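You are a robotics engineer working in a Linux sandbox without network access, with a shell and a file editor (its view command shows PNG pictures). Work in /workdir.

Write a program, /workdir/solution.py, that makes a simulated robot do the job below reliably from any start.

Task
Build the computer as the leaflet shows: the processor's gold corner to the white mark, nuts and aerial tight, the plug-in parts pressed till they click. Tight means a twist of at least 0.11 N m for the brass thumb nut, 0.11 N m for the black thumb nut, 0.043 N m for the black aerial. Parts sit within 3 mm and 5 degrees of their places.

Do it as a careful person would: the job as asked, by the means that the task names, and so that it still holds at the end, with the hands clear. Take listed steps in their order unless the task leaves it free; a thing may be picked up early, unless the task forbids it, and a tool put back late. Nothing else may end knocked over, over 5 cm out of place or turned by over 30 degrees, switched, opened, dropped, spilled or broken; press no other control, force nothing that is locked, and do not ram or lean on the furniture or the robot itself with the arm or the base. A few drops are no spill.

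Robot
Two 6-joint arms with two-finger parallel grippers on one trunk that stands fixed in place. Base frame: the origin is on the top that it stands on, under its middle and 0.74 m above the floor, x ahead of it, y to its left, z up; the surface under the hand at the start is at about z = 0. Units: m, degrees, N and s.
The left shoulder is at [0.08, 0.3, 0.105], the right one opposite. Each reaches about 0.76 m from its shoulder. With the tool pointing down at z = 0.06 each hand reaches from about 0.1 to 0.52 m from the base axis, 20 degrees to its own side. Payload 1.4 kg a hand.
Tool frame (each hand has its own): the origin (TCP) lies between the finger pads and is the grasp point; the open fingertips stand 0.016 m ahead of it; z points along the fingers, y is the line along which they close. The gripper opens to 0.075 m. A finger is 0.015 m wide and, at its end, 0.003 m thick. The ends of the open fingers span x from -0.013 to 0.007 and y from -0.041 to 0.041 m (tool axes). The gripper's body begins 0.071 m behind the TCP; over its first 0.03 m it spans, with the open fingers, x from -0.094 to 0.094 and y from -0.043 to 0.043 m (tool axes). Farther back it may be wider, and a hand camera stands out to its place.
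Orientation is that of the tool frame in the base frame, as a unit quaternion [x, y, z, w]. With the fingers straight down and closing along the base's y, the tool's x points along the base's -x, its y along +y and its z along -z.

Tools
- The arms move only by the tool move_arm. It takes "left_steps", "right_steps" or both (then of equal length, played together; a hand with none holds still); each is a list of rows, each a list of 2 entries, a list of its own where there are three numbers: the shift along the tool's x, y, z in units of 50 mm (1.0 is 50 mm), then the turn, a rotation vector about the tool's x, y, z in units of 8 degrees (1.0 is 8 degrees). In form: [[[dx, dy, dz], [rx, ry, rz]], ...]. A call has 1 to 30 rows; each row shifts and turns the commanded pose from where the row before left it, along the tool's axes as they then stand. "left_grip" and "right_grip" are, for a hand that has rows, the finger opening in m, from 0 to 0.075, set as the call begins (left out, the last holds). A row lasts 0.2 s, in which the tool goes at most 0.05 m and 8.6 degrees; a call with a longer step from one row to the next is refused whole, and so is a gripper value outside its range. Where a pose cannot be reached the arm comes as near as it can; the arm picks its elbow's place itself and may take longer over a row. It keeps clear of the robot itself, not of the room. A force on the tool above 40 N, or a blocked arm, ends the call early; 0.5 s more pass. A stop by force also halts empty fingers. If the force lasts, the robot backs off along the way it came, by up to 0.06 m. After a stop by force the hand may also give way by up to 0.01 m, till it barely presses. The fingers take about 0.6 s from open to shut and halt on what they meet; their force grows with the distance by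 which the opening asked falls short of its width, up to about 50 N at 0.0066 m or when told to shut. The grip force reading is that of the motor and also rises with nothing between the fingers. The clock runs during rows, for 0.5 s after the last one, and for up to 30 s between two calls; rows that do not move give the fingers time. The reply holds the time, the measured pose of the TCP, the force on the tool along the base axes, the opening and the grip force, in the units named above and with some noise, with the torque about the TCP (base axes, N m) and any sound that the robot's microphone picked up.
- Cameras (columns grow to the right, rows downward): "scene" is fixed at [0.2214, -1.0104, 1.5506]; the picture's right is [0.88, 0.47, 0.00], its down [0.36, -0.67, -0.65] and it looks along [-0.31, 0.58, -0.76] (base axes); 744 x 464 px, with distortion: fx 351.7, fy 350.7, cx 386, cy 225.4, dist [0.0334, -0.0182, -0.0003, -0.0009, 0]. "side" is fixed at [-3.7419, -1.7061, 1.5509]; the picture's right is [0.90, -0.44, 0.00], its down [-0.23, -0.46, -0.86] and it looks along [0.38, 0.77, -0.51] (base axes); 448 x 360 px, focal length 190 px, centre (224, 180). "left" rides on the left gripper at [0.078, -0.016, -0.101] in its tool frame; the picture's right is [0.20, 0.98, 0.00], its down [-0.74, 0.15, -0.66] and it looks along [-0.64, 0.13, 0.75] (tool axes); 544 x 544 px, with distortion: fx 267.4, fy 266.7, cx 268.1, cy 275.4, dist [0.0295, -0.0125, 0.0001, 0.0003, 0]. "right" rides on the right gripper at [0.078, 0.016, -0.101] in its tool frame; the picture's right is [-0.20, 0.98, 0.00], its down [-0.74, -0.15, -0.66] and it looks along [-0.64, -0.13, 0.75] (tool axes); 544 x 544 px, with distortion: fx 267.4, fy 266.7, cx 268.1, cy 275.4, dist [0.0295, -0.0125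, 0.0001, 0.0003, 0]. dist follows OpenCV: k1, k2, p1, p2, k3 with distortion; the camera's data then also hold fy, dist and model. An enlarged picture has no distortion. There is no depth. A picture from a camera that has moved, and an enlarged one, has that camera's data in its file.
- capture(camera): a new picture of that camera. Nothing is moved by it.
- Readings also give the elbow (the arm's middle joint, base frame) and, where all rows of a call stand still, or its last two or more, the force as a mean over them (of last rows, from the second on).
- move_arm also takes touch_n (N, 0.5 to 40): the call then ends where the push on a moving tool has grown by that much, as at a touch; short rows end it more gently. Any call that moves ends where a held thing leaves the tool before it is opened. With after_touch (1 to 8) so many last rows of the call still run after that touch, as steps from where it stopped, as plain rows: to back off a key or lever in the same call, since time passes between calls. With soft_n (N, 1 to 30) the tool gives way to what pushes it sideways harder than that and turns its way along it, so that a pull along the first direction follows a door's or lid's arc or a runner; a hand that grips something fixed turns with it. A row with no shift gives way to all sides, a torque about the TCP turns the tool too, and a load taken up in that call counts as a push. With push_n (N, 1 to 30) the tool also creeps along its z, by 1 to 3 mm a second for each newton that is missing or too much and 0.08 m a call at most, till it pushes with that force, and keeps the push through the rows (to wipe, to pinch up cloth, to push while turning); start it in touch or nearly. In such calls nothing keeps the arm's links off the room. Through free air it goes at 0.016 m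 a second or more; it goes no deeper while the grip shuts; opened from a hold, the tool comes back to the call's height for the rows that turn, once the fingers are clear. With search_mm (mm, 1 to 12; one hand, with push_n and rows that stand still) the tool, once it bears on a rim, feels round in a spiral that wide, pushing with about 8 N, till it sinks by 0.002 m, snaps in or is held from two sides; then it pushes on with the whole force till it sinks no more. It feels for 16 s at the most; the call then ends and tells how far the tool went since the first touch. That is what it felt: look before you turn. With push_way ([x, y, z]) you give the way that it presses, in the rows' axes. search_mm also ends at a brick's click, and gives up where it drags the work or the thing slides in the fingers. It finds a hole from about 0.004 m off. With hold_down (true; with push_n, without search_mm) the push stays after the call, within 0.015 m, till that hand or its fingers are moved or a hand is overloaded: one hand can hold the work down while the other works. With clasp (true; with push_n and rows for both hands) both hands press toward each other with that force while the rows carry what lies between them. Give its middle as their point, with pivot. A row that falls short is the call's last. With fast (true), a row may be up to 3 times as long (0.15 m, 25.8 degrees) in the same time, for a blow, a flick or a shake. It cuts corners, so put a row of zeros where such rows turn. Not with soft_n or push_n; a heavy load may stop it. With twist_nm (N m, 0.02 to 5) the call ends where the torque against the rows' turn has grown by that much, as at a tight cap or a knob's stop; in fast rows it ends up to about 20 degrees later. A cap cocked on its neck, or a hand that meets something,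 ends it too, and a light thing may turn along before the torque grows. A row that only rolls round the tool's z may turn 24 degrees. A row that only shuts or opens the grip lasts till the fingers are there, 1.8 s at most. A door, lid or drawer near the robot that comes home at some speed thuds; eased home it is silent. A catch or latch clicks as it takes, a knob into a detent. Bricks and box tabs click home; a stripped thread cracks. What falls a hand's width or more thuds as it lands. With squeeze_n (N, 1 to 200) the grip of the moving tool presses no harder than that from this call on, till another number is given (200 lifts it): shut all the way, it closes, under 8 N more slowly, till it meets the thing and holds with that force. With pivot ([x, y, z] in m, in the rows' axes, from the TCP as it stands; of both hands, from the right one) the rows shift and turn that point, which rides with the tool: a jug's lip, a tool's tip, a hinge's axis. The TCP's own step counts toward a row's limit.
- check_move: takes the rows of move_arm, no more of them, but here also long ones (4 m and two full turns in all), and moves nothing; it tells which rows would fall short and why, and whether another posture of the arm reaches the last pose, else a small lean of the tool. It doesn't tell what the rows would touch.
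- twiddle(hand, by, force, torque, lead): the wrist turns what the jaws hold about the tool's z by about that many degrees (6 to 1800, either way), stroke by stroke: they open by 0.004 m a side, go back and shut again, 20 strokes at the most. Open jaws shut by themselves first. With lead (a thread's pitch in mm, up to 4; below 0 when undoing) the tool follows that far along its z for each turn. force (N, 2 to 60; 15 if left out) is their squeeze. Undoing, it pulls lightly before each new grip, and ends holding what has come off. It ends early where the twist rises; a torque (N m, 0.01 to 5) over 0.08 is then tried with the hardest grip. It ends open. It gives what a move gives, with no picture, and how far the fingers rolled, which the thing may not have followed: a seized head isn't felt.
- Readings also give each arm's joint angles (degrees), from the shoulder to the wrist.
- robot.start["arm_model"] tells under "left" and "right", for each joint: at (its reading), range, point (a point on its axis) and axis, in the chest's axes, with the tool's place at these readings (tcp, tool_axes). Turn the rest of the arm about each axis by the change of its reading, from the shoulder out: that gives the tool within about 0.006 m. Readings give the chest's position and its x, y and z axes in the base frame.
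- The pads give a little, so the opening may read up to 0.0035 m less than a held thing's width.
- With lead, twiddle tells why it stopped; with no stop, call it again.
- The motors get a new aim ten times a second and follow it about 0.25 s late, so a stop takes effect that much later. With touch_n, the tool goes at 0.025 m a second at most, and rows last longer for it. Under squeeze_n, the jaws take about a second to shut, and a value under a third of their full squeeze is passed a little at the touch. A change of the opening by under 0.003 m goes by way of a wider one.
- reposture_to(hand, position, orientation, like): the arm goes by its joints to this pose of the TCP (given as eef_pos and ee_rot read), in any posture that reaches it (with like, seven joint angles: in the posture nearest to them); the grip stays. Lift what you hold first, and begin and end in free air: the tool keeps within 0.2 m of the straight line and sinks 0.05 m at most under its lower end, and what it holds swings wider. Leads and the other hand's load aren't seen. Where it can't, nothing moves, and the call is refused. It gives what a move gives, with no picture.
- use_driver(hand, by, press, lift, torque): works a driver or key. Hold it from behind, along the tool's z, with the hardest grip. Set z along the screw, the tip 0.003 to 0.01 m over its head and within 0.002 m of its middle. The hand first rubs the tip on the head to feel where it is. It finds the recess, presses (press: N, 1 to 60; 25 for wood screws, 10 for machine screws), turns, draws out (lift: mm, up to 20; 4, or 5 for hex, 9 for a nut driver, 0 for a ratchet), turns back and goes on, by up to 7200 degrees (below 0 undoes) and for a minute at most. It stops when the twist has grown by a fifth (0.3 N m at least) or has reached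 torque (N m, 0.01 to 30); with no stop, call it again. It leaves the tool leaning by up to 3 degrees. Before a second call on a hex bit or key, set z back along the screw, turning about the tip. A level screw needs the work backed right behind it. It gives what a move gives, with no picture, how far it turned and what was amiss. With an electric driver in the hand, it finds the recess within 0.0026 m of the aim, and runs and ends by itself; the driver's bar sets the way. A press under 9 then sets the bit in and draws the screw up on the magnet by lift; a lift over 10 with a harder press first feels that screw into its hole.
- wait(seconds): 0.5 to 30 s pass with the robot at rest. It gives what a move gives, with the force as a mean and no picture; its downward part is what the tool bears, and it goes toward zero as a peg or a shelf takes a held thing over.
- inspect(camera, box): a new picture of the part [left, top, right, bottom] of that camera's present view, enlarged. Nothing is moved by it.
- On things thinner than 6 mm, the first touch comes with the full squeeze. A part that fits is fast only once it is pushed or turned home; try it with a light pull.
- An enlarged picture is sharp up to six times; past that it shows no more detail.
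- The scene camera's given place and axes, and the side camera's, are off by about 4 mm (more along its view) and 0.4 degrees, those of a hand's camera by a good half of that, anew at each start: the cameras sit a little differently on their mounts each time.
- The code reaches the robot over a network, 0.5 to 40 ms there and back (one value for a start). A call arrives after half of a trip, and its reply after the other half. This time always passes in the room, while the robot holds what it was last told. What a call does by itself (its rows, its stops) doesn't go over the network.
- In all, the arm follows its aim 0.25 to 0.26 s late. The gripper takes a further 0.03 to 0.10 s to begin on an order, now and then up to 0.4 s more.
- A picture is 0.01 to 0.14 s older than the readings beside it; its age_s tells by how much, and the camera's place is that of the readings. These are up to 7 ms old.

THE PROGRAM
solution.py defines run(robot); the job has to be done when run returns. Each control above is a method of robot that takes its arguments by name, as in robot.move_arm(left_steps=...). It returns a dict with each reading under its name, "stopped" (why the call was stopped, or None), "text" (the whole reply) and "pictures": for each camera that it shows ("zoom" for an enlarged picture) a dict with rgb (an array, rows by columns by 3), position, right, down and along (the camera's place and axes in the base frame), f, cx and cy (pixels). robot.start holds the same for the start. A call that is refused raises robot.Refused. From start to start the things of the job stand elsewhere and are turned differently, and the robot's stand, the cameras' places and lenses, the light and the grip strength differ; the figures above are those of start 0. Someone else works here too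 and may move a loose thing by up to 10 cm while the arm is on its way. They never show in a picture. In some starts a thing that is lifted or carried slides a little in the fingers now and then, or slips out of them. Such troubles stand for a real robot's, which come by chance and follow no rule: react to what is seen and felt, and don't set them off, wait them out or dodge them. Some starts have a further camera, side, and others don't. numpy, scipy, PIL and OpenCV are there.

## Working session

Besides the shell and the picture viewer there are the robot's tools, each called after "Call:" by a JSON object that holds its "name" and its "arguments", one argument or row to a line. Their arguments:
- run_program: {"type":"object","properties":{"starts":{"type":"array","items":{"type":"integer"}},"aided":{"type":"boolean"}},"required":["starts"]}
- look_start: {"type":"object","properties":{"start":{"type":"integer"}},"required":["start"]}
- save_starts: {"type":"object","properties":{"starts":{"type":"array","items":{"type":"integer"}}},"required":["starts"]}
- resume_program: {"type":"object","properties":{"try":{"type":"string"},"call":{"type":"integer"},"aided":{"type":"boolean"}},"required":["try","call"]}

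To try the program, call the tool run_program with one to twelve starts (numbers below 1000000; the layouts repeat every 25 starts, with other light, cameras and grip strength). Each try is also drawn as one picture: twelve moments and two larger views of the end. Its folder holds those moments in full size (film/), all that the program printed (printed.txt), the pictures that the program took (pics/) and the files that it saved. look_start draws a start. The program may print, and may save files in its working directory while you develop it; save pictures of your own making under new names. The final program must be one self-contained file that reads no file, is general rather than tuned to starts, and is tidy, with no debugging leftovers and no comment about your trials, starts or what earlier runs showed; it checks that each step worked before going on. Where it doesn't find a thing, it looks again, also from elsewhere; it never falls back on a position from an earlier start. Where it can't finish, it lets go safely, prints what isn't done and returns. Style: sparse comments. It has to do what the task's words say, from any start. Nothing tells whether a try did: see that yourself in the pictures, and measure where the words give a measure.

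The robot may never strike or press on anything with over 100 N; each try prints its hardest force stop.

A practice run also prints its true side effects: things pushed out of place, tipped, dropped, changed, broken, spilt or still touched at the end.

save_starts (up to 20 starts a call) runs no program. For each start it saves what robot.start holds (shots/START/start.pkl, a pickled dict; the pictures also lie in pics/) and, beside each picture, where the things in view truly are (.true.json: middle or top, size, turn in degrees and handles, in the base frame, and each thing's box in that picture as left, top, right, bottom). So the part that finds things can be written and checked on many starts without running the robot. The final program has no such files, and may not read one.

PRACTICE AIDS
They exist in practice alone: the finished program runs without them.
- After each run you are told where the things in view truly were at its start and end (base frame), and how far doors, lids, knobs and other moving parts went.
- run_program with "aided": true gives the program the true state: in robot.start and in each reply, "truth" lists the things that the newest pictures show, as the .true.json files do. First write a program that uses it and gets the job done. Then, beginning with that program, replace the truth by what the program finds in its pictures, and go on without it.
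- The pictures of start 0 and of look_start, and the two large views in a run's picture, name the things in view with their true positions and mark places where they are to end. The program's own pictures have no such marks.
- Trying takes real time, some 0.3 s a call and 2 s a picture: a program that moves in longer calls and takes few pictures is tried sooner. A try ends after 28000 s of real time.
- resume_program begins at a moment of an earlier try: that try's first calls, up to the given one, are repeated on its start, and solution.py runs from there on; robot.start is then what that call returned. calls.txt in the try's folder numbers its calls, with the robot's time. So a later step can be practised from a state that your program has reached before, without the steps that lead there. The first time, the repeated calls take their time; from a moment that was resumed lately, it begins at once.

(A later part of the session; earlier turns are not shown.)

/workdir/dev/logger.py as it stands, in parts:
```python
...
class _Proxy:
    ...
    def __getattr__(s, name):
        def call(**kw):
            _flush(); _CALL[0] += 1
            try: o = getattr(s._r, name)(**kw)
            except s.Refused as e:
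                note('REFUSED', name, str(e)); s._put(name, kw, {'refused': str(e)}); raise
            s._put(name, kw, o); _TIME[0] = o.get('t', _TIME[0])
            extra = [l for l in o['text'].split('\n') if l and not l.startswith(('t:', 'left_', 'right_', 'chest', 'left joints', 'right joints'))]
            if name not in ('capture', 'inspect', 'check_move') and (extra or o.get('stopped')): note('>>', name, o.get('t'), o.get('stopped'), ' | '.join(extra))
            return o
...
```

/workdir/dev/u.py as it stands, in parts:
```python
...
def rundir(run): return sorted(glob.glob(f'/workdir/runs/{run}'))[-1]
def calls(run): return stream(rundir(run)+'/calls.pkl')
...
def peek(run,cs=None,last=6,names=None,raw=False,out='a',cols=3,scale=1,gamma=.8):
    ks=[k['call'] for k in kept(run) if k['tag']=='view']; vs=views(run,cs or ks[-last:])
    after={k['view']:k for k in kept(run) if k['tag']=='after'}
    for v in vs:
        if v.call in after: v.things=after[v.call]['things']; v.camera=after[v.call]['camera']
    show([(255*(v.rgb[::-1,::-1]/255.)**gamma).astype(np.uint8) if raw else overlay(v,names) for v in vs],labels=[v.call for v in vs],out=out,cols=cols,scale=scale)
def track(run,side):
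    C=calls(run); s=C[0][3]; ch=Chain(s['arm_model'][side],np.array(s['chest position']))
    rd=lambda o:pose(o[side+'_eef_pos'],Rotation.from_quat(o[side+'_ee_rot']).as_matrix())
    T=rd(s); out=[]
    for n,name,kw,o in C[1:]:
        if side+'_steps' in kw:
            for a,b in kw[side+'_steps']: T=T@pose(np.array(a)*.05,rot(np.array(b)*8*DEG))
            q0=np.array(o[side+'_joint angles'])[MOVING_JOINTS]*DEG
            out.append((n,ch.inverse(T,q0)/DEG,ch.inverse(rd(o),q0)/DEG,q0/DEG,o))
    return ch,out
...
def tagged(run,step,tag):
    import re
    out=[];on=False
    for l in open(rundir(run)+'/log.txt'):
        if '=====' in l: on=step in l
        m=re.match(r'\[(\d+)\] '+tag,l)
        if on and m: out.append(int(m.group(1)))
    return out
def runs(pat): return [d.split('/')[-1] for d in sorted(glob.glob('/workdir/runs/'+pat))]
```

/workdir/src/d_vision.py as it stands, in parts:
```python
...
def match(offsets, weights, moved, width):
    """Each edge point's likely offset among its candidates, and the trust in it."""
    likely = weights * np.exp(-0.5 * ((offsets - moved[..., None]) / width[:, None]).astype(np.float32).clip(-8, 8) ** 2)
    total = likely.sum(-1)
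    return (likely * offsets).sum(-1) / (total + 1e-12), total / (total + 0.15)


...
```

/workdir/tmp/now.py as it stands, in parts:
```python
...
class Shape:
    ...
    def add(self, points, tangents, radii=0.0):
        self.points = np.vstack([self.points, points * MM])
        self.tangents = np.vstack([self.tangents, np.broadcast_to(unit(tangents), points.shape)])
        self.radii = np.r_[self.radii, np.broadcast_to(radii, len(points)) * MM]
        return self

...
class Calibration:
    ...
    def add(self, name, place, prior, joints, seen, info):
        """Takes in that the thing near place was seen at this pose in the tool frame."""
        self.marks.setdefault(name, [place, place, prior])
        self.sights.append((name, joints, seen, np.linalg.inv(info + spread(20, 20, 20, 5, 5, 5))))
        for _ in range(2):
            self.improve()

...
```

```bash
cd /workdir && ./py <<'E'
ch,T=track('022_start42','right')
for n,c,m,q0,o in T:
    if 129<n<146 or 207<n<222 or 245<n<270: print(n,o['t'],(c-T[0][1]*0).round(2),(m-c).round(2))
E
grep -h -A1 'check main board' runs/022_*/log.txt | cut -c1-100 | paste - - - 
```

```text
[113] check main board 0.79 (1.13 -0.08 0.57 0.36 -0.15 -0.01)	[113] TRUE  (351 54 46) yaw -90.0 tilt 0 (18 74) 	--
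[138] check main board 0.79 (0.54 1.06 0.6 0.46 -0.05 0.07)	[138] TRUE  (350 55 46) yaw -90.0 tilt 0 (18 74) 	--
[112] check main board 0.78 (0.23 0.71 0.32 0.22 -0.22 0.06)	[112] TRUE  (350 55 46) yaw -90.0 tilt 0 (18 74) 	--
[113] check main board 0.79 (0.67 1.22 0.54 0.27 -0.25 0.05)	[113] TRUE  (350 56 46) yaw -90.0 tilt 0 (18 74) 	--
[112] check main board 0.79 (1.07 -0.03 0.24 0.14 -0.25 0.04)	[112] TRUE  (351 54 46) yaw -90.0 tilt 0 (18 74) 	--
[113] check main board 0.79 (1.04 0.29 0.52 0.28 -0.21 0.04)	[113] TRUE  (351 55 46) yaw -90.0 tilt 0 (18 74) 	--
[218] check main board 0.77 (0.31 0.14 0.26 0.17 -0.18 -0.12)	[218] TRUE  (350 54 46) yaw -90.0 tilt 0 (18 74) 	--
[113] check main board 0.81 (0.98 -0.07 0.38 0.23 -0.26 0.02)	[113] TRUE  (351 54 46) yaw -90.0 tilt 0 (18 74) 	--
[113] check main board 0.78 (1.11 -0.09 0.4 0.27 -0.12 0)	[113] TRUE  (351 54 46) yaw -90.0 tilt 0 (18 74) 	--
[112] check main board 0.79 (0.57 0.75 0.45 0.26 -0.25 0.21)	[112] TRUE  (350 55 46) yaw -90.0 tilt 0 (18 74) 	--
[114] check main board 0.79 (0.96 0.07 0.44 0.24 -0.13 0.15)	[114] TRUE  (350 54 46) yaw -90.0 tilt 0 (18 74) 	--
[116] check main board 0.8 (1.1 0.48 0.31 0.15 -0.29 0.01)	[116] TRUE  (351 55 46) yaw -90.0 tilt 0 (18 74) 	Traceback (most recent call last):
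  File "/workdir/dev/_tmp6917.py", line 2, in <module>
    ch,T=track('022_start42','right')
         ~~~~~^^^^^^^^^^^^^^^^^^^^^^^
  File "/workdir/dev/u.py", line 204, in track
    q0=np.array(o[side+'_joint angles'])[MOVING_JOINTS]*DEG
                ~^^^^^^^^^^^^^^^^^^^^^^
KeyError: 'right_joint angles'
```

```bash
cd /workdir && sed -i "s/        if side+'_steps' in kw:/        if side+'_steps' in kw and name=='move_arm':/" dev/u.py && ./py <<'E'
ch,T=track('022_start42','right')
for n,c,m,q0,o in T:
    if 129<n<146 or 207<n<222 or 245<n<258: print(n,o['t'],(c-T[0][1]*0).round(2),(m-c).round(2))
peek('022_start26',[1023,1024,1036,1037,1038],raw=False)
E
sed -n '/===== boot stick/,/find/p' runs/022_start26/log.txt | cut -c1-200; sed -n '/===== near black/,/find/p' runs/022_start34/log.txt | cut -c1-300
```

```text
130 183.2 [ 65.57  56.45  31.67  82.12  82.16 -37.73] [ 0.09 -0.76  1.23 -1.01  0.2  -0.05]
133 184.6 [ 65.56  55.98  34.02  80.43  82.37 -37.65] [ 0.12  0.41 -0.63  0.43 -0.   -0.1 ]
134 185.5 [ 65.48  56.31  33.57  80.48  82.34 -37.64] [ 0.1   0.38 -0.98  0.64 -0.04 -0.18]
137 186.7 [ 65.39  56.61  33.34  80.53  82.36 -37.56] [ 0.18  0.32 -0.92  0.52 -0.06 -0.26]
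138 187.6 [ 65.33  56.27  34.24  79.96  82.37 -37.49] [ 0.2   0.52 -0.36  0.14 -0.04 -0.24]
139 188.5 [ 65.3   56.44  33.65  80.33  82.35 -37.48] [ 0.22  0.3   0.32 -0.28 -0.02 -0.26]
140 189.4 [ 65.28  56.58  33.24  80.55  82.33 -37.47] [ 0.17  0.13  0.77 -0.52 -0.   -0.18]
141 190.3 [ 65.31  56.66  33.31  80.39  82.34 -37.44] [ 0.17 -0.21  1.2  -0.71  0.02 -0.18]
142 191.2 [ 65.33  56.7   33.47  80.19  82.34 -37.42] [ 0.17 -0.3   1.01 -0.54  0.04 -0.34]
143 192.1 [ 65.35  56.57  34.07  79.72  82.35 -37.38] [ 0.18 -0.33  0.38 -0.24  0.01 -0.25]
144 193.2 [ 65.32  57.35  33.82  80.64  82.3  -37.4 ] [ 0.23 -0.29 -0.27 -0.04  0.06 -0.1 ]
145 194.1 [ 65.29  57.9   33.39  80.53  82.29 -37.45] [ 0.27 -0.67 -0.16  0.23  0.06 -0.04]
208 259.6 [ 65.52  56.72  31.88  81.56  82.26 -37.49] [ 0.18 -0.22  0.65 -0.28  0.31 -0.15]
209 260.5 [ 65.58  56.78  32.27  81.11  82.27 -37.44] [ 0.12 -0.34  1.13 -0.5   0.27 -0.29]
212 261.6 [ 65.48  57.14  31.64  81.33  82.27 -37.53] [ 0.18 -0.87  1.59 -0.97  0.29 -0.13]
213 262.6 [ 65.45  56.5   33.29  80.33  82.26 -37.56] [ 0.26  0.08  0.84 -0.39  0.23 -0.  ]
214 263.5 [ 65.36  56.8   32.46  80.78  82.21 -37.64] [ 0.34 -0.36  0.92 -0.61  0.44  0.01]
215 264.4 [ 65.33  56.13  34.16  79.75  82.21 -37.67] [ 0.3   0.1   0.77 -0.37  0.31  0.03]
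216 265.3 [ 65.32  56.36  33.94  79.74  82.2  -37.68] [ 0.25 -0.13  1.   -0.36  0.3  -0.01]
217 266.2 [ 65.34  56.59  33.74  79.7   82.21 -37.66] [ 0.26 -0.15  0.43 -0.1   0.39  0.01]
218 267.1 [ 65.37  56.14  34.94  78.95  82.21 -37.64] [ 0.26 -0.09  0.35 -0.08  0.39  0.02]
219 268.1 [ 65.38  55.8   36.05  78.19  82.21 -37.64] [ 0.28 -0.35  0.41 -0.1   0.44 -0.04]
220 269.2 [ 65.37  56.76  35.64  79.09  82.17 -37.63] [ 0.2  -1.56  1.32 -1.31  0.26 -0.  ]
221 270.1 [ 65.37  56.67  35.87  78.96  82.16 -37.65] [ 0.21 -1.54  1.27 -1.28  0.26  0.01]
246 295.8 [ 65.6   57.48  29.94  82.67  82.28 -37.41] [-0.05  1.2  -1.38  0.28 -0.29 -0.33]
247 296.7 [ 65.59  55.6   33.87  80.62  82.28 -37.42] [-0.03  0.93 -0.72  0.63 -0.23 -0.44]
250 297.9 [ 65.68  56.91  31.35  81.57  82.39 -37.39] [ 0.14  0.26 -0.89  0.34 -0.09 -0.3 ]
251 298.8 [ 65.59  55.47  34.87  79.49  82.38 -37.44] [ 0.16  0.44  0.28  0.06 -0.12 -0.31]
252 299.7 [ 65.54  56.67  32.38  80.75  82.36 -37.47] [ 0.18 -0.26  0.3  -0.18 -0.1  -0.24]
253 300.6 [ 65.51  55.82  34.73  79.25  82.35 -37.5 ] [ 0.18  0.68 -0.39  0.51 -0.1  -0.31]
254 301.6 [ 65.52  56.35  33.94  79.5   82.35 -37.47] [ 0.15  0.11  0.15  0.19 -0.13 -0.33]
255 302.5 [ 65.53  56.35  34.18  79.27  82.36 -37.46] [ 0.13  0.2  -0.24  0.5  -0.14 -0.36]
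256 303.4 [ 65.55  56.24  34.73  78.82  82.36 -37.43] [ 0.12 -0.75  1.49 -0.89 -0.1  -0.17]
257 304.3 [ 65.56  55.65  36.3   77.84  82.36 -37.43] [ 0.16 -0.28  0.28 -0.14 -0.1  -0.21]
[1005] ===== boot stick 1421.6
[1006] choose boot stick 3.02 (0 0 42 0 -36 0) [15.7, 16.0] (-3 -16 138 23 85 -5)
[1008] >> move_arm 1423.0 None stops so far: 1, the hardest at 40 N
[1009] >> move_arm 1427.7 None stops so far: 1, the hardest at 40 N
[1011] base 0.68 0.68 (1.27 -0.41 -0.74 -0.22 0.05 -0.09)
[1011] spot boot stick 0.76 0.6 (0.28 0.55 0.02 -0.04 0.01 -0.88)
[1012] >> move_arm 1429.0 None stops so far: 1, the hardest at 40 N
[1013] >> move_arm 1429.9 None stops so far: 1, the hardest at 40 N
[1013]   settle 24.7 (-3.95 -0.66 -3.79) (0.07 1.06 -0.07) (-0.5 -1.1 1.3)
[1014] >> move_arm 1430.8 None stops so far: 1, the hardest at 40 N
[1014]   settle 20.7 (-1.64 -0.84 -1.77) (0.18 1.06 -0.03) (1.2 -0.5 0.7)
[1015] >> move_arm 1432.0 None stops so far: 1, the hardest at 40 N
[1015]   settle 11.35 (0.06 -0.02 -0.5) (0.35 0.34 -0.11) (-0.1 0.3 1.4)
[1016] >> move_arm 1433.1 None stops so far: 1, the hardest at 40 N
[1016]   settle 2.0 (0.21 0.27 -0.42) (0.36 0.23 -0.11) (0.2 -0.5 1.4)
[1017] >> move_arm 1434.0 None stops so far: 1, the hardest at 40 N
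[1017]   settle 0 (-0.58 0.07 -0.54) (0.35 0.34 -0.11) (0.4 0.4 1)
[1018] >> move_arm 1435.7 None stops so far: 1, the hardest at 40 N
[1018] shut 17.0 (0.55 0.15 0.7 0.06 0.22 0.1)
[1019] >> move_arm 1437.3 None stops so far: 1, the hardest at 40 N
[1019]   settle 4.0 (1.53 -0.16 -0.45) (0.11 -0.14 -0.08) (-0.9 -0.1 -1.4)
[1020] >> move_arm 1438.8 None stops so far: 1, the hardest at 40 N
[1020]   settle 16.0 (5.53 -0.02 2.73) (0.01 -1.23 -0.01) (1.3 -0.7 -2)
[1022] >> move_arm 1444.7 None stops so far: 1, the hardest at 40 N
[1024] base 0.93 0.92 (0.01 -0.54 1.56 -0.16 -0.07 0.16)
[1024] held 0.59 (0.24 0.03 0.34 0.03 -0.05 -0.12) 0.8 (-4.54 -0.92 6.1 -0.47 7.63 0.09)
[1024] SLID
[1024] RETRY the right arm cannot reach that far
[1026] >> move_arm 1450.8 None stops so far: 1, the hardest at 40 N
[1027] >> move_arm 1451.7 None stops so far: 1, the hardest at 40 N
[1027]   settle 20 (-5.11 -0.81 -2.86) (-0.3 0.77 -0.15) (-2.6 1 0.7)
[1028] >> move_arm 1452.6 None stops so far: 1, the hardest at 40 N
[1028]   settle 18 (-4.73 -0.33 -4.45) (-0.31 1.36 -0.14) (-1.2 1.2 0.1)
[1029] >> move_arm 1453.5 None stops so far: 1, the hardest at 40 N
[1029]   settle 16 (-1.99 -0.04 -1.83) (-0.33 0.77 -0.04) (-0.6 -1.1 0.2)
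[1030] >> move_arm 1454.5 None stops so far: 1, the hardest at 40 N
[1030]   settle 11 (1.7 -0.39 1.92) (-0.4 0.41 -0.18) (0.5 -0.1 0.7)
[1031] >> move_arm 1455.4 None stops so far: 1, the hardest at 40 N
[1031]   settle 7 (2.2 -0.14 3.82) (-0.31 0.3 -0.04) (-0.5 0.3 3.6)
[1032] >> move_arm 1456.1 None stops so far: 1, the hardest at 40 N
[1033] >> move_arm 1457.8 None stops so far: 1, the hardest at 40 N
[1034] >> move_arm 1460.0 None stops so far: 1, the hardest at 40 N
[1035] choose boot stick 2.94 (0 0 42 0 -36 0) [19.2, 16.0] (-2 -16 136 26 86 -4)
[1037] >> move_arm 1461.2 None stops so far: 1, the hardest at 40 N
[1038] >> move_arm 1463.3 None stops so far: 1, the hardest at 40 N
[1040] base 0.71 0.71 (2.59 -0.14 -1.55 -0.19 0.08 -0.05)
[1040] spot boot stick 0.41 0.25 (-0.06 1.05 0 -0.01 0.02 0.07)
[1042] >> move_arm 1466.0 None stops so far: 1, the hardest at 40 N
[1043] find parts stand 0.67 (425.23 -284.81 0.12 -0.31 -0.02 5)
[567] ===== near black nut 856.8
[567] arcs [None, (127, -13), (127, -23), (137, -23), (137, -23)]
[568] choose black nut 0.87 (0 0 14.5 -10.47 -18.13 -59.37) [30.0] (0 -22 145 49 107 58)
[571] spot black nut 0.85 0.66 (0.76 -1.9 -0.37 0 -0.01 0)
[573]   settle 15.5 (-0.45 2.17 -0.03) (0.1 0.18 0.09) (-0.5 1.5 0)
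[574]   settle 11.5 (-0.33 0.59 -0.31) (0.08 0.17 0.03) (0.9 0.1 2)
[575]   settle 2.0 (-0.46 -0.16 0.41) (0.06 0.19 0.18) (-0.2 0.2 1)
[576]   settle 0 (0.17 0.26 -0.46) (0.01 0.09 0.19) (-0.9 -0.3 -1.3)
[577] shut 18.7 (0.05 -0.03 0.7 0.12 0.17 0.13)
[578]   settle 5.0 (0.38 -0.25 -1.54) (0.08 -0.1 -0.03) (-0.5 0.1 -0.7)
[579] RETRY the black nut slipped out of the fingers
[580] >> move_arm 874.1 stopped in row 1 (right hand): the held thing left the tool; the commanded pose is now the measured one stopped in row 1 (right hand): the held thing left the tool; the commanded pose is now the measured one
[583] arcs [None, (127, -13), (127, -23), (137, -23), (137, -23)]
[587] find black nut 0.54 (244.26 -334.58 -0.79 0 -0.07 0)Traceback (most recent call last):
  File "/workdir/dev/_tmp6942.py", line 5, in <module>
    peek('022_start26',[1023,1024,1036,1037,1038],raw=False)
    ~~~~^^^^^^^^^^^^^^^^^^^^^^^^^^^^^^^^^^^^^^^^^^^^^^^^^^^^
  File "/workdir/dev/u.py", line 196, in peek
    show([(255*(v.rgb[::-1,::-1]/255.)**gamma).astype(np.uint8) if raw else overlay(v,names) for v in vs],labels=[v.call for v in vs],out=out,cols=cols,scale=scale)
                                                                            ~~~~~~~^^^^^^^^^
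  File "/workdir/dev/u.py", line 189, in overlay
    its=[(SHAPES[n],p) for n,p,h in v.things if p is not None and n!='robot' and (names is None or n in names)]
          ~~~~~~^^^
KeyError: 'support'
```

View /workdir/tmp/a.png

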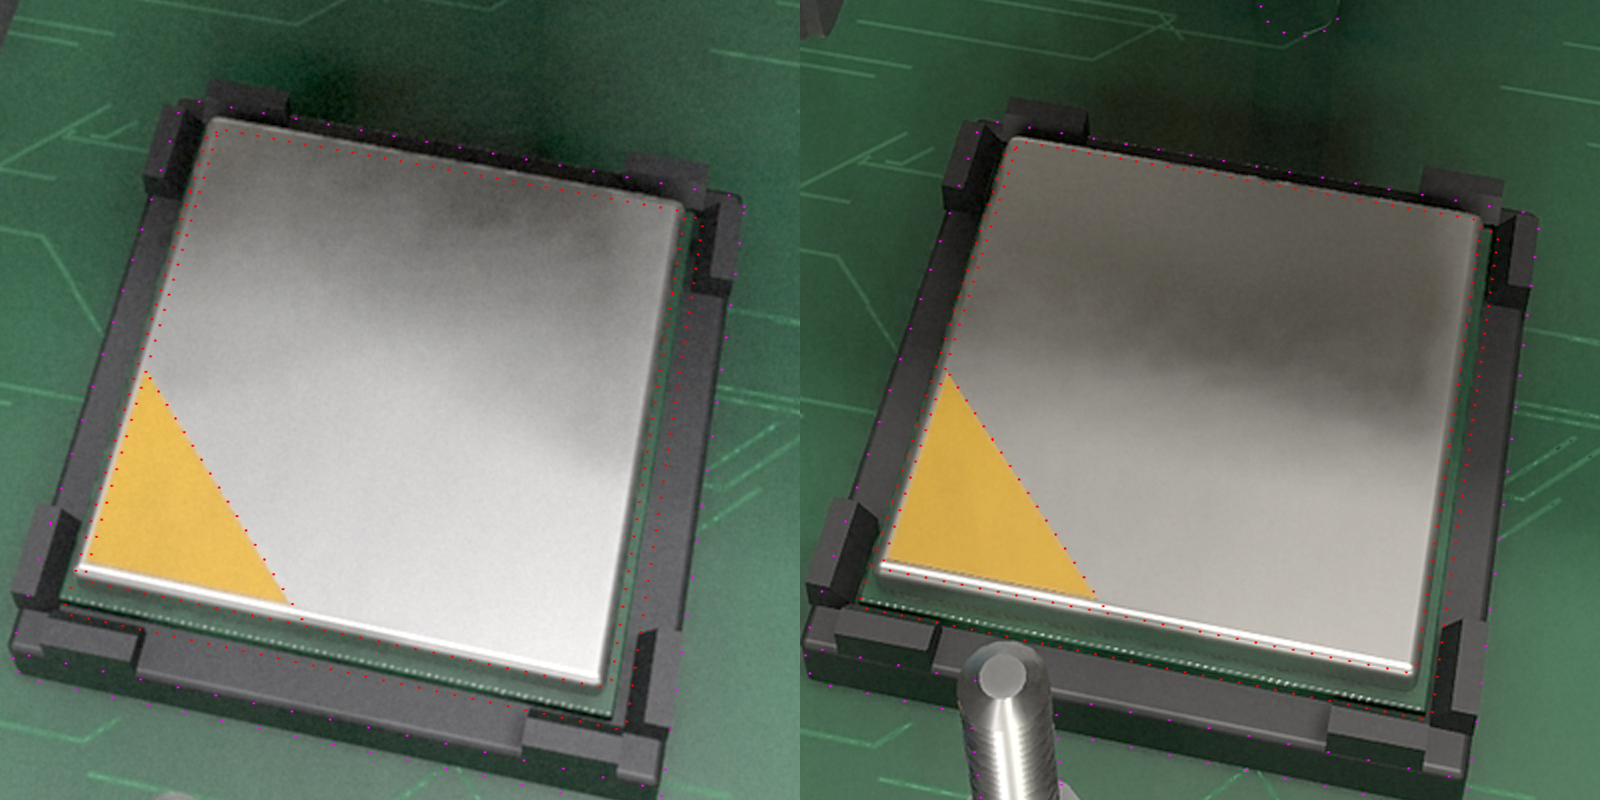

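```bash
cd /workdir && sed -i "s/if p is not None and n!='robot' and/if p is not None and n in SHAPES and n!='robot' and/" dev/u.py && sed -i "s/'left joints', 'right joints'))/'left joints', 'right joints', 'stops so far', 'stopped in'))/" dev/logger.py && ./py <<'E'
peek('022_start26',[1010,1011,1023,1024,1039,1040],raw=False,scale=.7)
E
```

```text
(no output)
```

View /workdir/tmp/a.png

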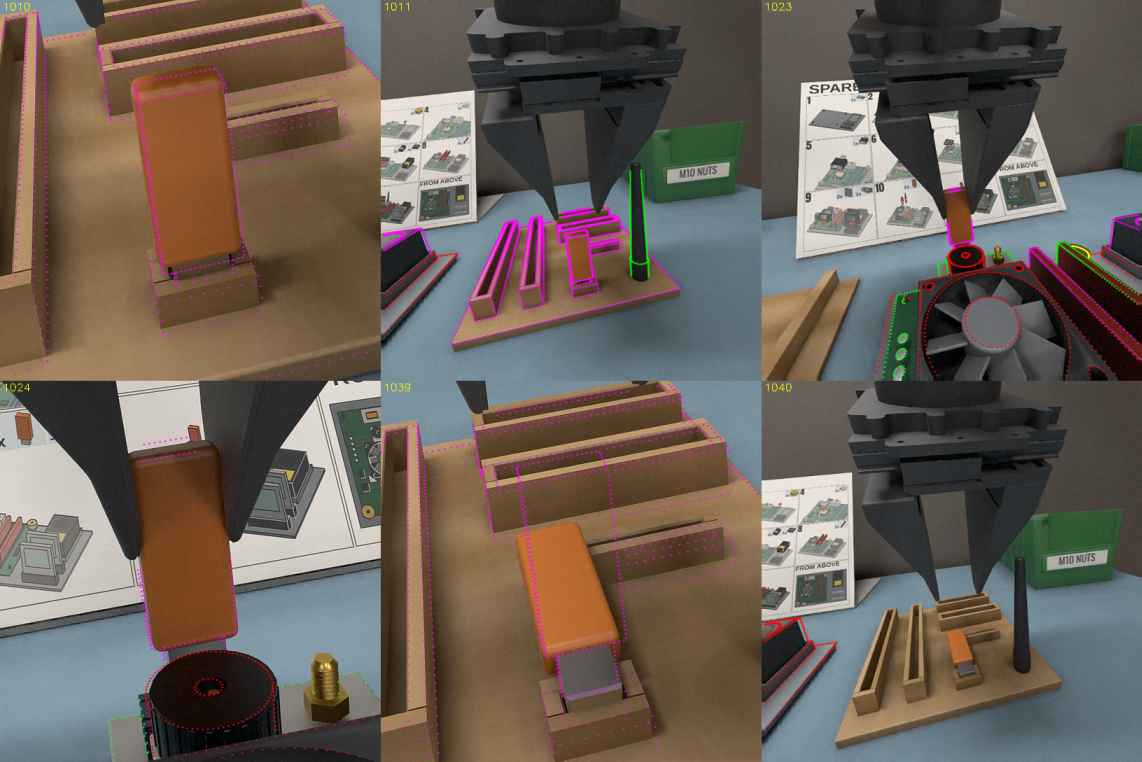

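```bash
cd /workdir && ./py <<'E'
import re,collections
D=collections.defaultdict(list)
for r in runs('022_*'):
    step=None;seen=set()
    for l in open(rundir(r)+'/log.txt'):
        m=re.match(r'\[\d+\] ===== (.*) [\d.]+$',l)
        if m: step=m.group(1).replace('first ','').replace('second ','').replace('far ','').replace('near ','').replace(' A','').replace(' B',''); seen=set()
        m=re.match(r'\[(\d+)\] (held|check|spot|shut|base) (.*)',l)
        if m and m.group(2) not in seen:
            seen.add(m.group(2)); D[m.group(2),step].append((r[9:]+':'+m.group(1),np.array([float(x) for x in re.findall(r'-?\d+\.?\d*',m.group(3))])))
for tag in ('held','check','spot'):
  for (t,step),L in D.items():
    if t!=tag: continue
    A=np.array([x for _,x in L]); med=np.median(A,0); mad=1.48*np.median(abs(A-med),0)
    f=lambda a:' '.join(f'{x:.1f}' if abs(x)>=1 else f'{x:.2f}' for x in a)
    print(tag,step,'|',f(med),'| sd',f(mad))
    if tag=='held':
        for n,x in L:
            if abs(x[0]-med[0])>.15 or abs(x[1:4]-med[1:4]).max()>1.2: print('     ',n,f(x))
S={}
for c in calls('022_start44'):
    for t in c[3].get('truth') or []: S.setdefault(t['name'],(t.get('size'),t.get('foot_top_z')))
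print(S)
E
```

```text
held main board | 0.76 -0.34 0.27 0.01 0.10 -0.10 0.07 0.77 -0.47 0.22 0.59 0.29 -0.18 0.13 | sd 0.01 0.31 0.04 0.27 0.14 0.08 0.11 0.01 0.29 0.04 0.33 0.14 0.12 0.06
      38:90 0.51 -1.3 -0.12 -1.6 0.42 0.07 0.42 0.76 -0.46 0.25 -3.7 0.16 0.91 0.16
held brass nut | 0.91 0.04 0.06 0.08 0.01 -0.04 -0.01 0.92 -0.31 -0.02 0.79 0.06 -0.60 -0.01 | sd 0.04 0.33 0.04 0.19 0.01 0.04 0.01 0.03 0.47 0.03 0.36 0.06 0.36 0.01
      2:131 0.67 -0.56 0.20 -0.24 0.00 0.00 0.01 0.93 -1.2 -0.02 1.2 0.05 -1.9 -0.01
held processor | 0.64 0.33 -0.23 0.46 -0.03 0.17 0.29 0.70 0.23 -0.33 0.49 -0.21 0.90 0.30 | sd 0.05 0.38 0.13 0.24 0.02 0.06 0.42 0.02 0.62 0.22 0.18 0.40 0.26 0.50
held heat sink | 0.63 -0.33 -0.08 0.01 0.08 0.04 0.01 0.62 -0.40 -0.07 0.10 0.23 0.02 0.01 | sd 0.01 0.18 0.01 0.12 0.07 0.12 0.14 0.01 0.14 0.01 0.24 0.17 0.24 0.12
held black nut | 0.68 -0.01 0.09 0.04 0.00 0.00 0.00 0.68 -0.47 -0.01 0.74 0.03 -0.15 -0.01 | sd 0.07 0.33 0.09 0.12 0.01 0.04 0.03 0.07 0.64 0.04 0.55 0.06 0.16 0.03
held power supply | 0.79 -0.15 0.07 0.14 -0.02 -0.31 -0.33 0.80 -0.16 0.04 0.19 -0.04 -0.46 -0.32 | sd 0.03 0.65 0.03 0.19 0.04 0.13 0.09 0.03 0.83 0.04 0.24 0.22 0.21 0.09
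held fan | 0.70 0.01 0.09 -0.18 -0.05 0.02 0.04 0.70 0.04 0.07 -0.24 -0.12 0.17 -0.01 | sd 0.01 0.28 0.01 0.10 0.07 0.12 0.22 0.03 0.41 0.01 0.18 0.22 0.16 0.09
held memory stick | 0.54 -0.14 -0.29 -0.07 0.01 -0.02 -0.04 0.58 0.07 -0.43 2.1 0.42 -0.72 -0.21 | sd 0.04 0.43 0.07 0.30 0.13 0.02 0.12 0.05 0.59 0.24 2.0 0.64 0.97 0.24
      31:778 0.44 1.1 0.14 0.73 0.02 -0.03 0.04 0.48 -0.39 -0.61 0.52 1.1 -3.5 -0.46
held disk | 0.73 -0.10 -0.01 0.12 0.08 0.09 -0.08 0.85 -1.1 0.04 1.5 0.30 1.3 0.16 | sd 0.02 0.30 0.04 0.13 0.07 0.09 0.12 0.02 0.54 0.02 0.38 0.12 0.24 0.07
      38:975 0.41 -1.2 -0.04 -0.83 0.10 -0.13 -0.10 0.91 -3.9 0.03 -4.0 0.32 2.1 0.11
held network card | 0.60 -0.06 0.23 -0.06 0.18 0.03 -0.09 0.61 0.18 0.22 0.21 0.28 0.33 0.02 | sd 0.03 0.40 0.09 0.28 0.13 0.01 0.13 0.03 0.87 0.07 0.40 0.10 0.07 0.10
held boot stick | 0.64 0.29 -0.18 0.31 0.01 0.01 -0.12 0.78 -2.4 -0.62 3.8 0.05 0.15 -0.04 | sd 0.04 0.12 0.31 0.13 0.01 0.04 0.15 0.04 2.2 0.44 2.4 0.07 6.5 0.19
held aerial | 0.79 0.48 -0.01 0.34 0.05 0.02 -0.27 0.79 0.70 0.05 -0.23 0.18 -0.06 -0.11 | sd 0.01 0.10 0.04 0.10 0.02 0.02 0.16 0.02 0.54 0.09 0.52 0.10 0.24 0.08
check main board | 0.79 0.97 0.21 0.42 0.25 -0.21 0.04 | sd 0.00 0.22 0.43 0.16 0.04 0.06 0.04
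check brass nut | 0.81 -0.68 0.96 -0.47 -0.06 -0.07 0.00 | sd 0.03 0.44 0.31 0.19 0.04 0.06 0.00
check processor | 0.62 0.71 0.29 -0.84 -0.09 -0.73 -0.36 | sd 0.07 0.20 0.16 0.21 0.36 0.68 0.36
check heat sink | 0.68 0.05 -0.26 0.11 -0.01 0.02 -0.13 | sd 0.04 0.46 0.30 0.14 0.13 0.78 0.10
check black nut | 0.69 0.23 0.90 -0.60 -0.13 0.04 0.00 | sd 0.03 0.34 0.21 0.24 0.04 0.07 0.00
check tightening the black nut | 0.68 0.27 0.90 -0.49 -0.17 0.04 0.00 | sd 0.04 0.13 0.19 0.18 0.03 0.04 0.00
check power supply | 0.77 0.06 -0.23 0.58 -0.22 0.48 0.01 | sd 0.00 0.56 0.37 0.24 0.21 0.30 0.13
check fan | 0.76 0.38 -0.27 0.73 -0.15 0.15 -0.01 | sd 0.03 0.73 1.0 0.03 0.16 0.27 0.13
check memory stick | 0.70 1.1 0.02 -0.07 0.05 0.04 -0.03 | sd 0.04 0.16 0.07 0.38 0.07 0.06 0.13
check disk | 0.93 -0.76 0.07 0.06 -0.21 0.10 0.47 | sd 0.02 0.28 0.09 0.61 0.06 0.16 0.17
check network card | 0.50 0.03 -1.4 -0.34 0.18 -0.01 0.04 | sd 0.01 0.09 0.10 0.10 0.03 0.04 0.30
check boot stick | 0.71 -4.7 0.80 2.0 -0.07 -0.04 -1.1 | sd 0.05 0.56 0.30 0.53 0.33 0.04 1.1
check aerial | 0.80 0.24 0.93 -0.01 -0.04 0.02 0.00 | sd 0.01 0.10 0.26 0.28 0.04 0.08 0.00
spot main board | 0.96 0.79 0.58 0.05 0.22 0.20 -0.33 -0.18 | sd 0.01 0.01 0.06 0.70 0.16 0.09 0.04 0.04
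spot brass nut | 0.92 0.76 0.24 0.26 -0.52 0.00 0.02 0.00 | sd 0.06 0.06 1.5 1.9 0.80 0.03 0.01 0.00
spot processor | 0.99 0.72 -0.77 0.34 -0.45 -0.04 0.04 1.3 | sd 0.01 0.04 0.79 0.51 0.52 0.02 0.02 0.66
spot heat sink | 0.84 0.64 0.72 -0.20 -1.6 -0.02 -0.03 0.17 | sd 0.08 0.11 0.85 0.70 0.61 0.03 0.10 0.28
spot black nut | 0.82 0.65 0.76 0.96 -0.39 -0.01 0.01 0.00 | sd 0.09 0.07 1.0 2.0 0.39 0.01 0.01 0.00
spot power supply | 0.93 0.74 0.10 -0.41 -1.6 0.01 0.37 0.06 | sd 0.01 0.03 2.2 1.8 0.59 0.03 0.03 0.43
spot fan | 0.90 0.85 -0.13 0.00 0.00 -0.02 -0.07 0.00 | sd 0.03 0.01 0.98 0.65 0.15 0.07 0.06 0.15
spot memory stick | 0.86 0.58 -0.36 0.23 0.00 0.00 -0.01 -0.24 | sd 0.03 0.05 0.59 0.15 0.00 0.00 0.00 0.07
spot disk | 0.83 0.77 -0.01 -0.07 0.05 0.03 0.01 -0.07 | sd 0.03 0.03 0.08 0.09 0.01 0.04 0.01 0.07
spot network card | 0.80 0.54 0.36 0.32 0.00 0.02 0.08 0.13 | sd 0.03 0.03 0.04 0.06 0.00 0.00 0.01 0.03
spot boot stick | 0.76 0.60 0.28 0.43 0.02 -0.02 0.01 -0.65 | sd 0.03 0.03 0.09 0.27 0.01 0.01 0.00 0.78
spot aerial | 0.94 0.89 0.03 0.04 0.00 0.00 0.00 0.00 | sd 0.01 0.01 0.18 0.13 0.00 0.01 0.00 0.00
{'main board': ([0.17, 0.17, 0.056], [0.022, 0.078]), 'processor': ([0.038, 0.038, 0.004], [0.016, 0.02]), 'heat sink': ([0.056, 0.106, 0.039], [0.0, 0.039]), 'power supply': ([0.055, 0.095, 0.045], [0.0, 0.045]), 'memory stick': ([0.007, 0.133, 0.034], [0.008, 0.042]), 'disk drive': ([0.07, 0.01, 0.1], [0.008, 0.108]), 'cooling fan': ([0.056, 0.056, 0.015], [0.0, 0.015]), 'network card': ([0.094, 0.015, 0.062], [0.007, 0.07]), 'orange boot stick': ([0.018, 0.008, 0.052], [0.008, 0.06]), 'black aerial': ([0.014, 0.014, 0.1], [0.008, 0.108]), 'parts stand': ([0.17, 0.17, 0.026], [0.0, 0.026]), 'pink block': ([0.056, 0.056, 0.016], [0.0, 0.016]), 'computer frame':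 ([0.3, 0.2, 0.032], [0.0, 0.032]), 'masking tape': ([0.112, 0.112, 0.025], [0.0, 0.025]), 'parts bin': ([0.15, 0.235, 0.125], [0.0, 0.125]), 'board rest': ([0.14, 0.14, 0.022], [0.0, 0.022]), 'brass thumb nut': ([0.021, 0.021, 0.015], [0.0, 0.015]), 'black thumb nut': ([0.021, 0.021, 0.015], [0.0, 0.015]), 'leaflet': ([0.42, 0.193, 0.265], [0.0, 0.265])}
```

```bash
cd /workdir && ./py <<'E'
r='022_start44'
cs=[]
for s in ('first memory','network card','boot stick','first disk'):
    cs+=[tagged(r,s,'spot')[0]-1,tagged(r,s,'held')[1],tagged(r,s,'check')[0]]
peek(r,cs,cols=3,scale=.95)
E
```

```text
(no output)
```

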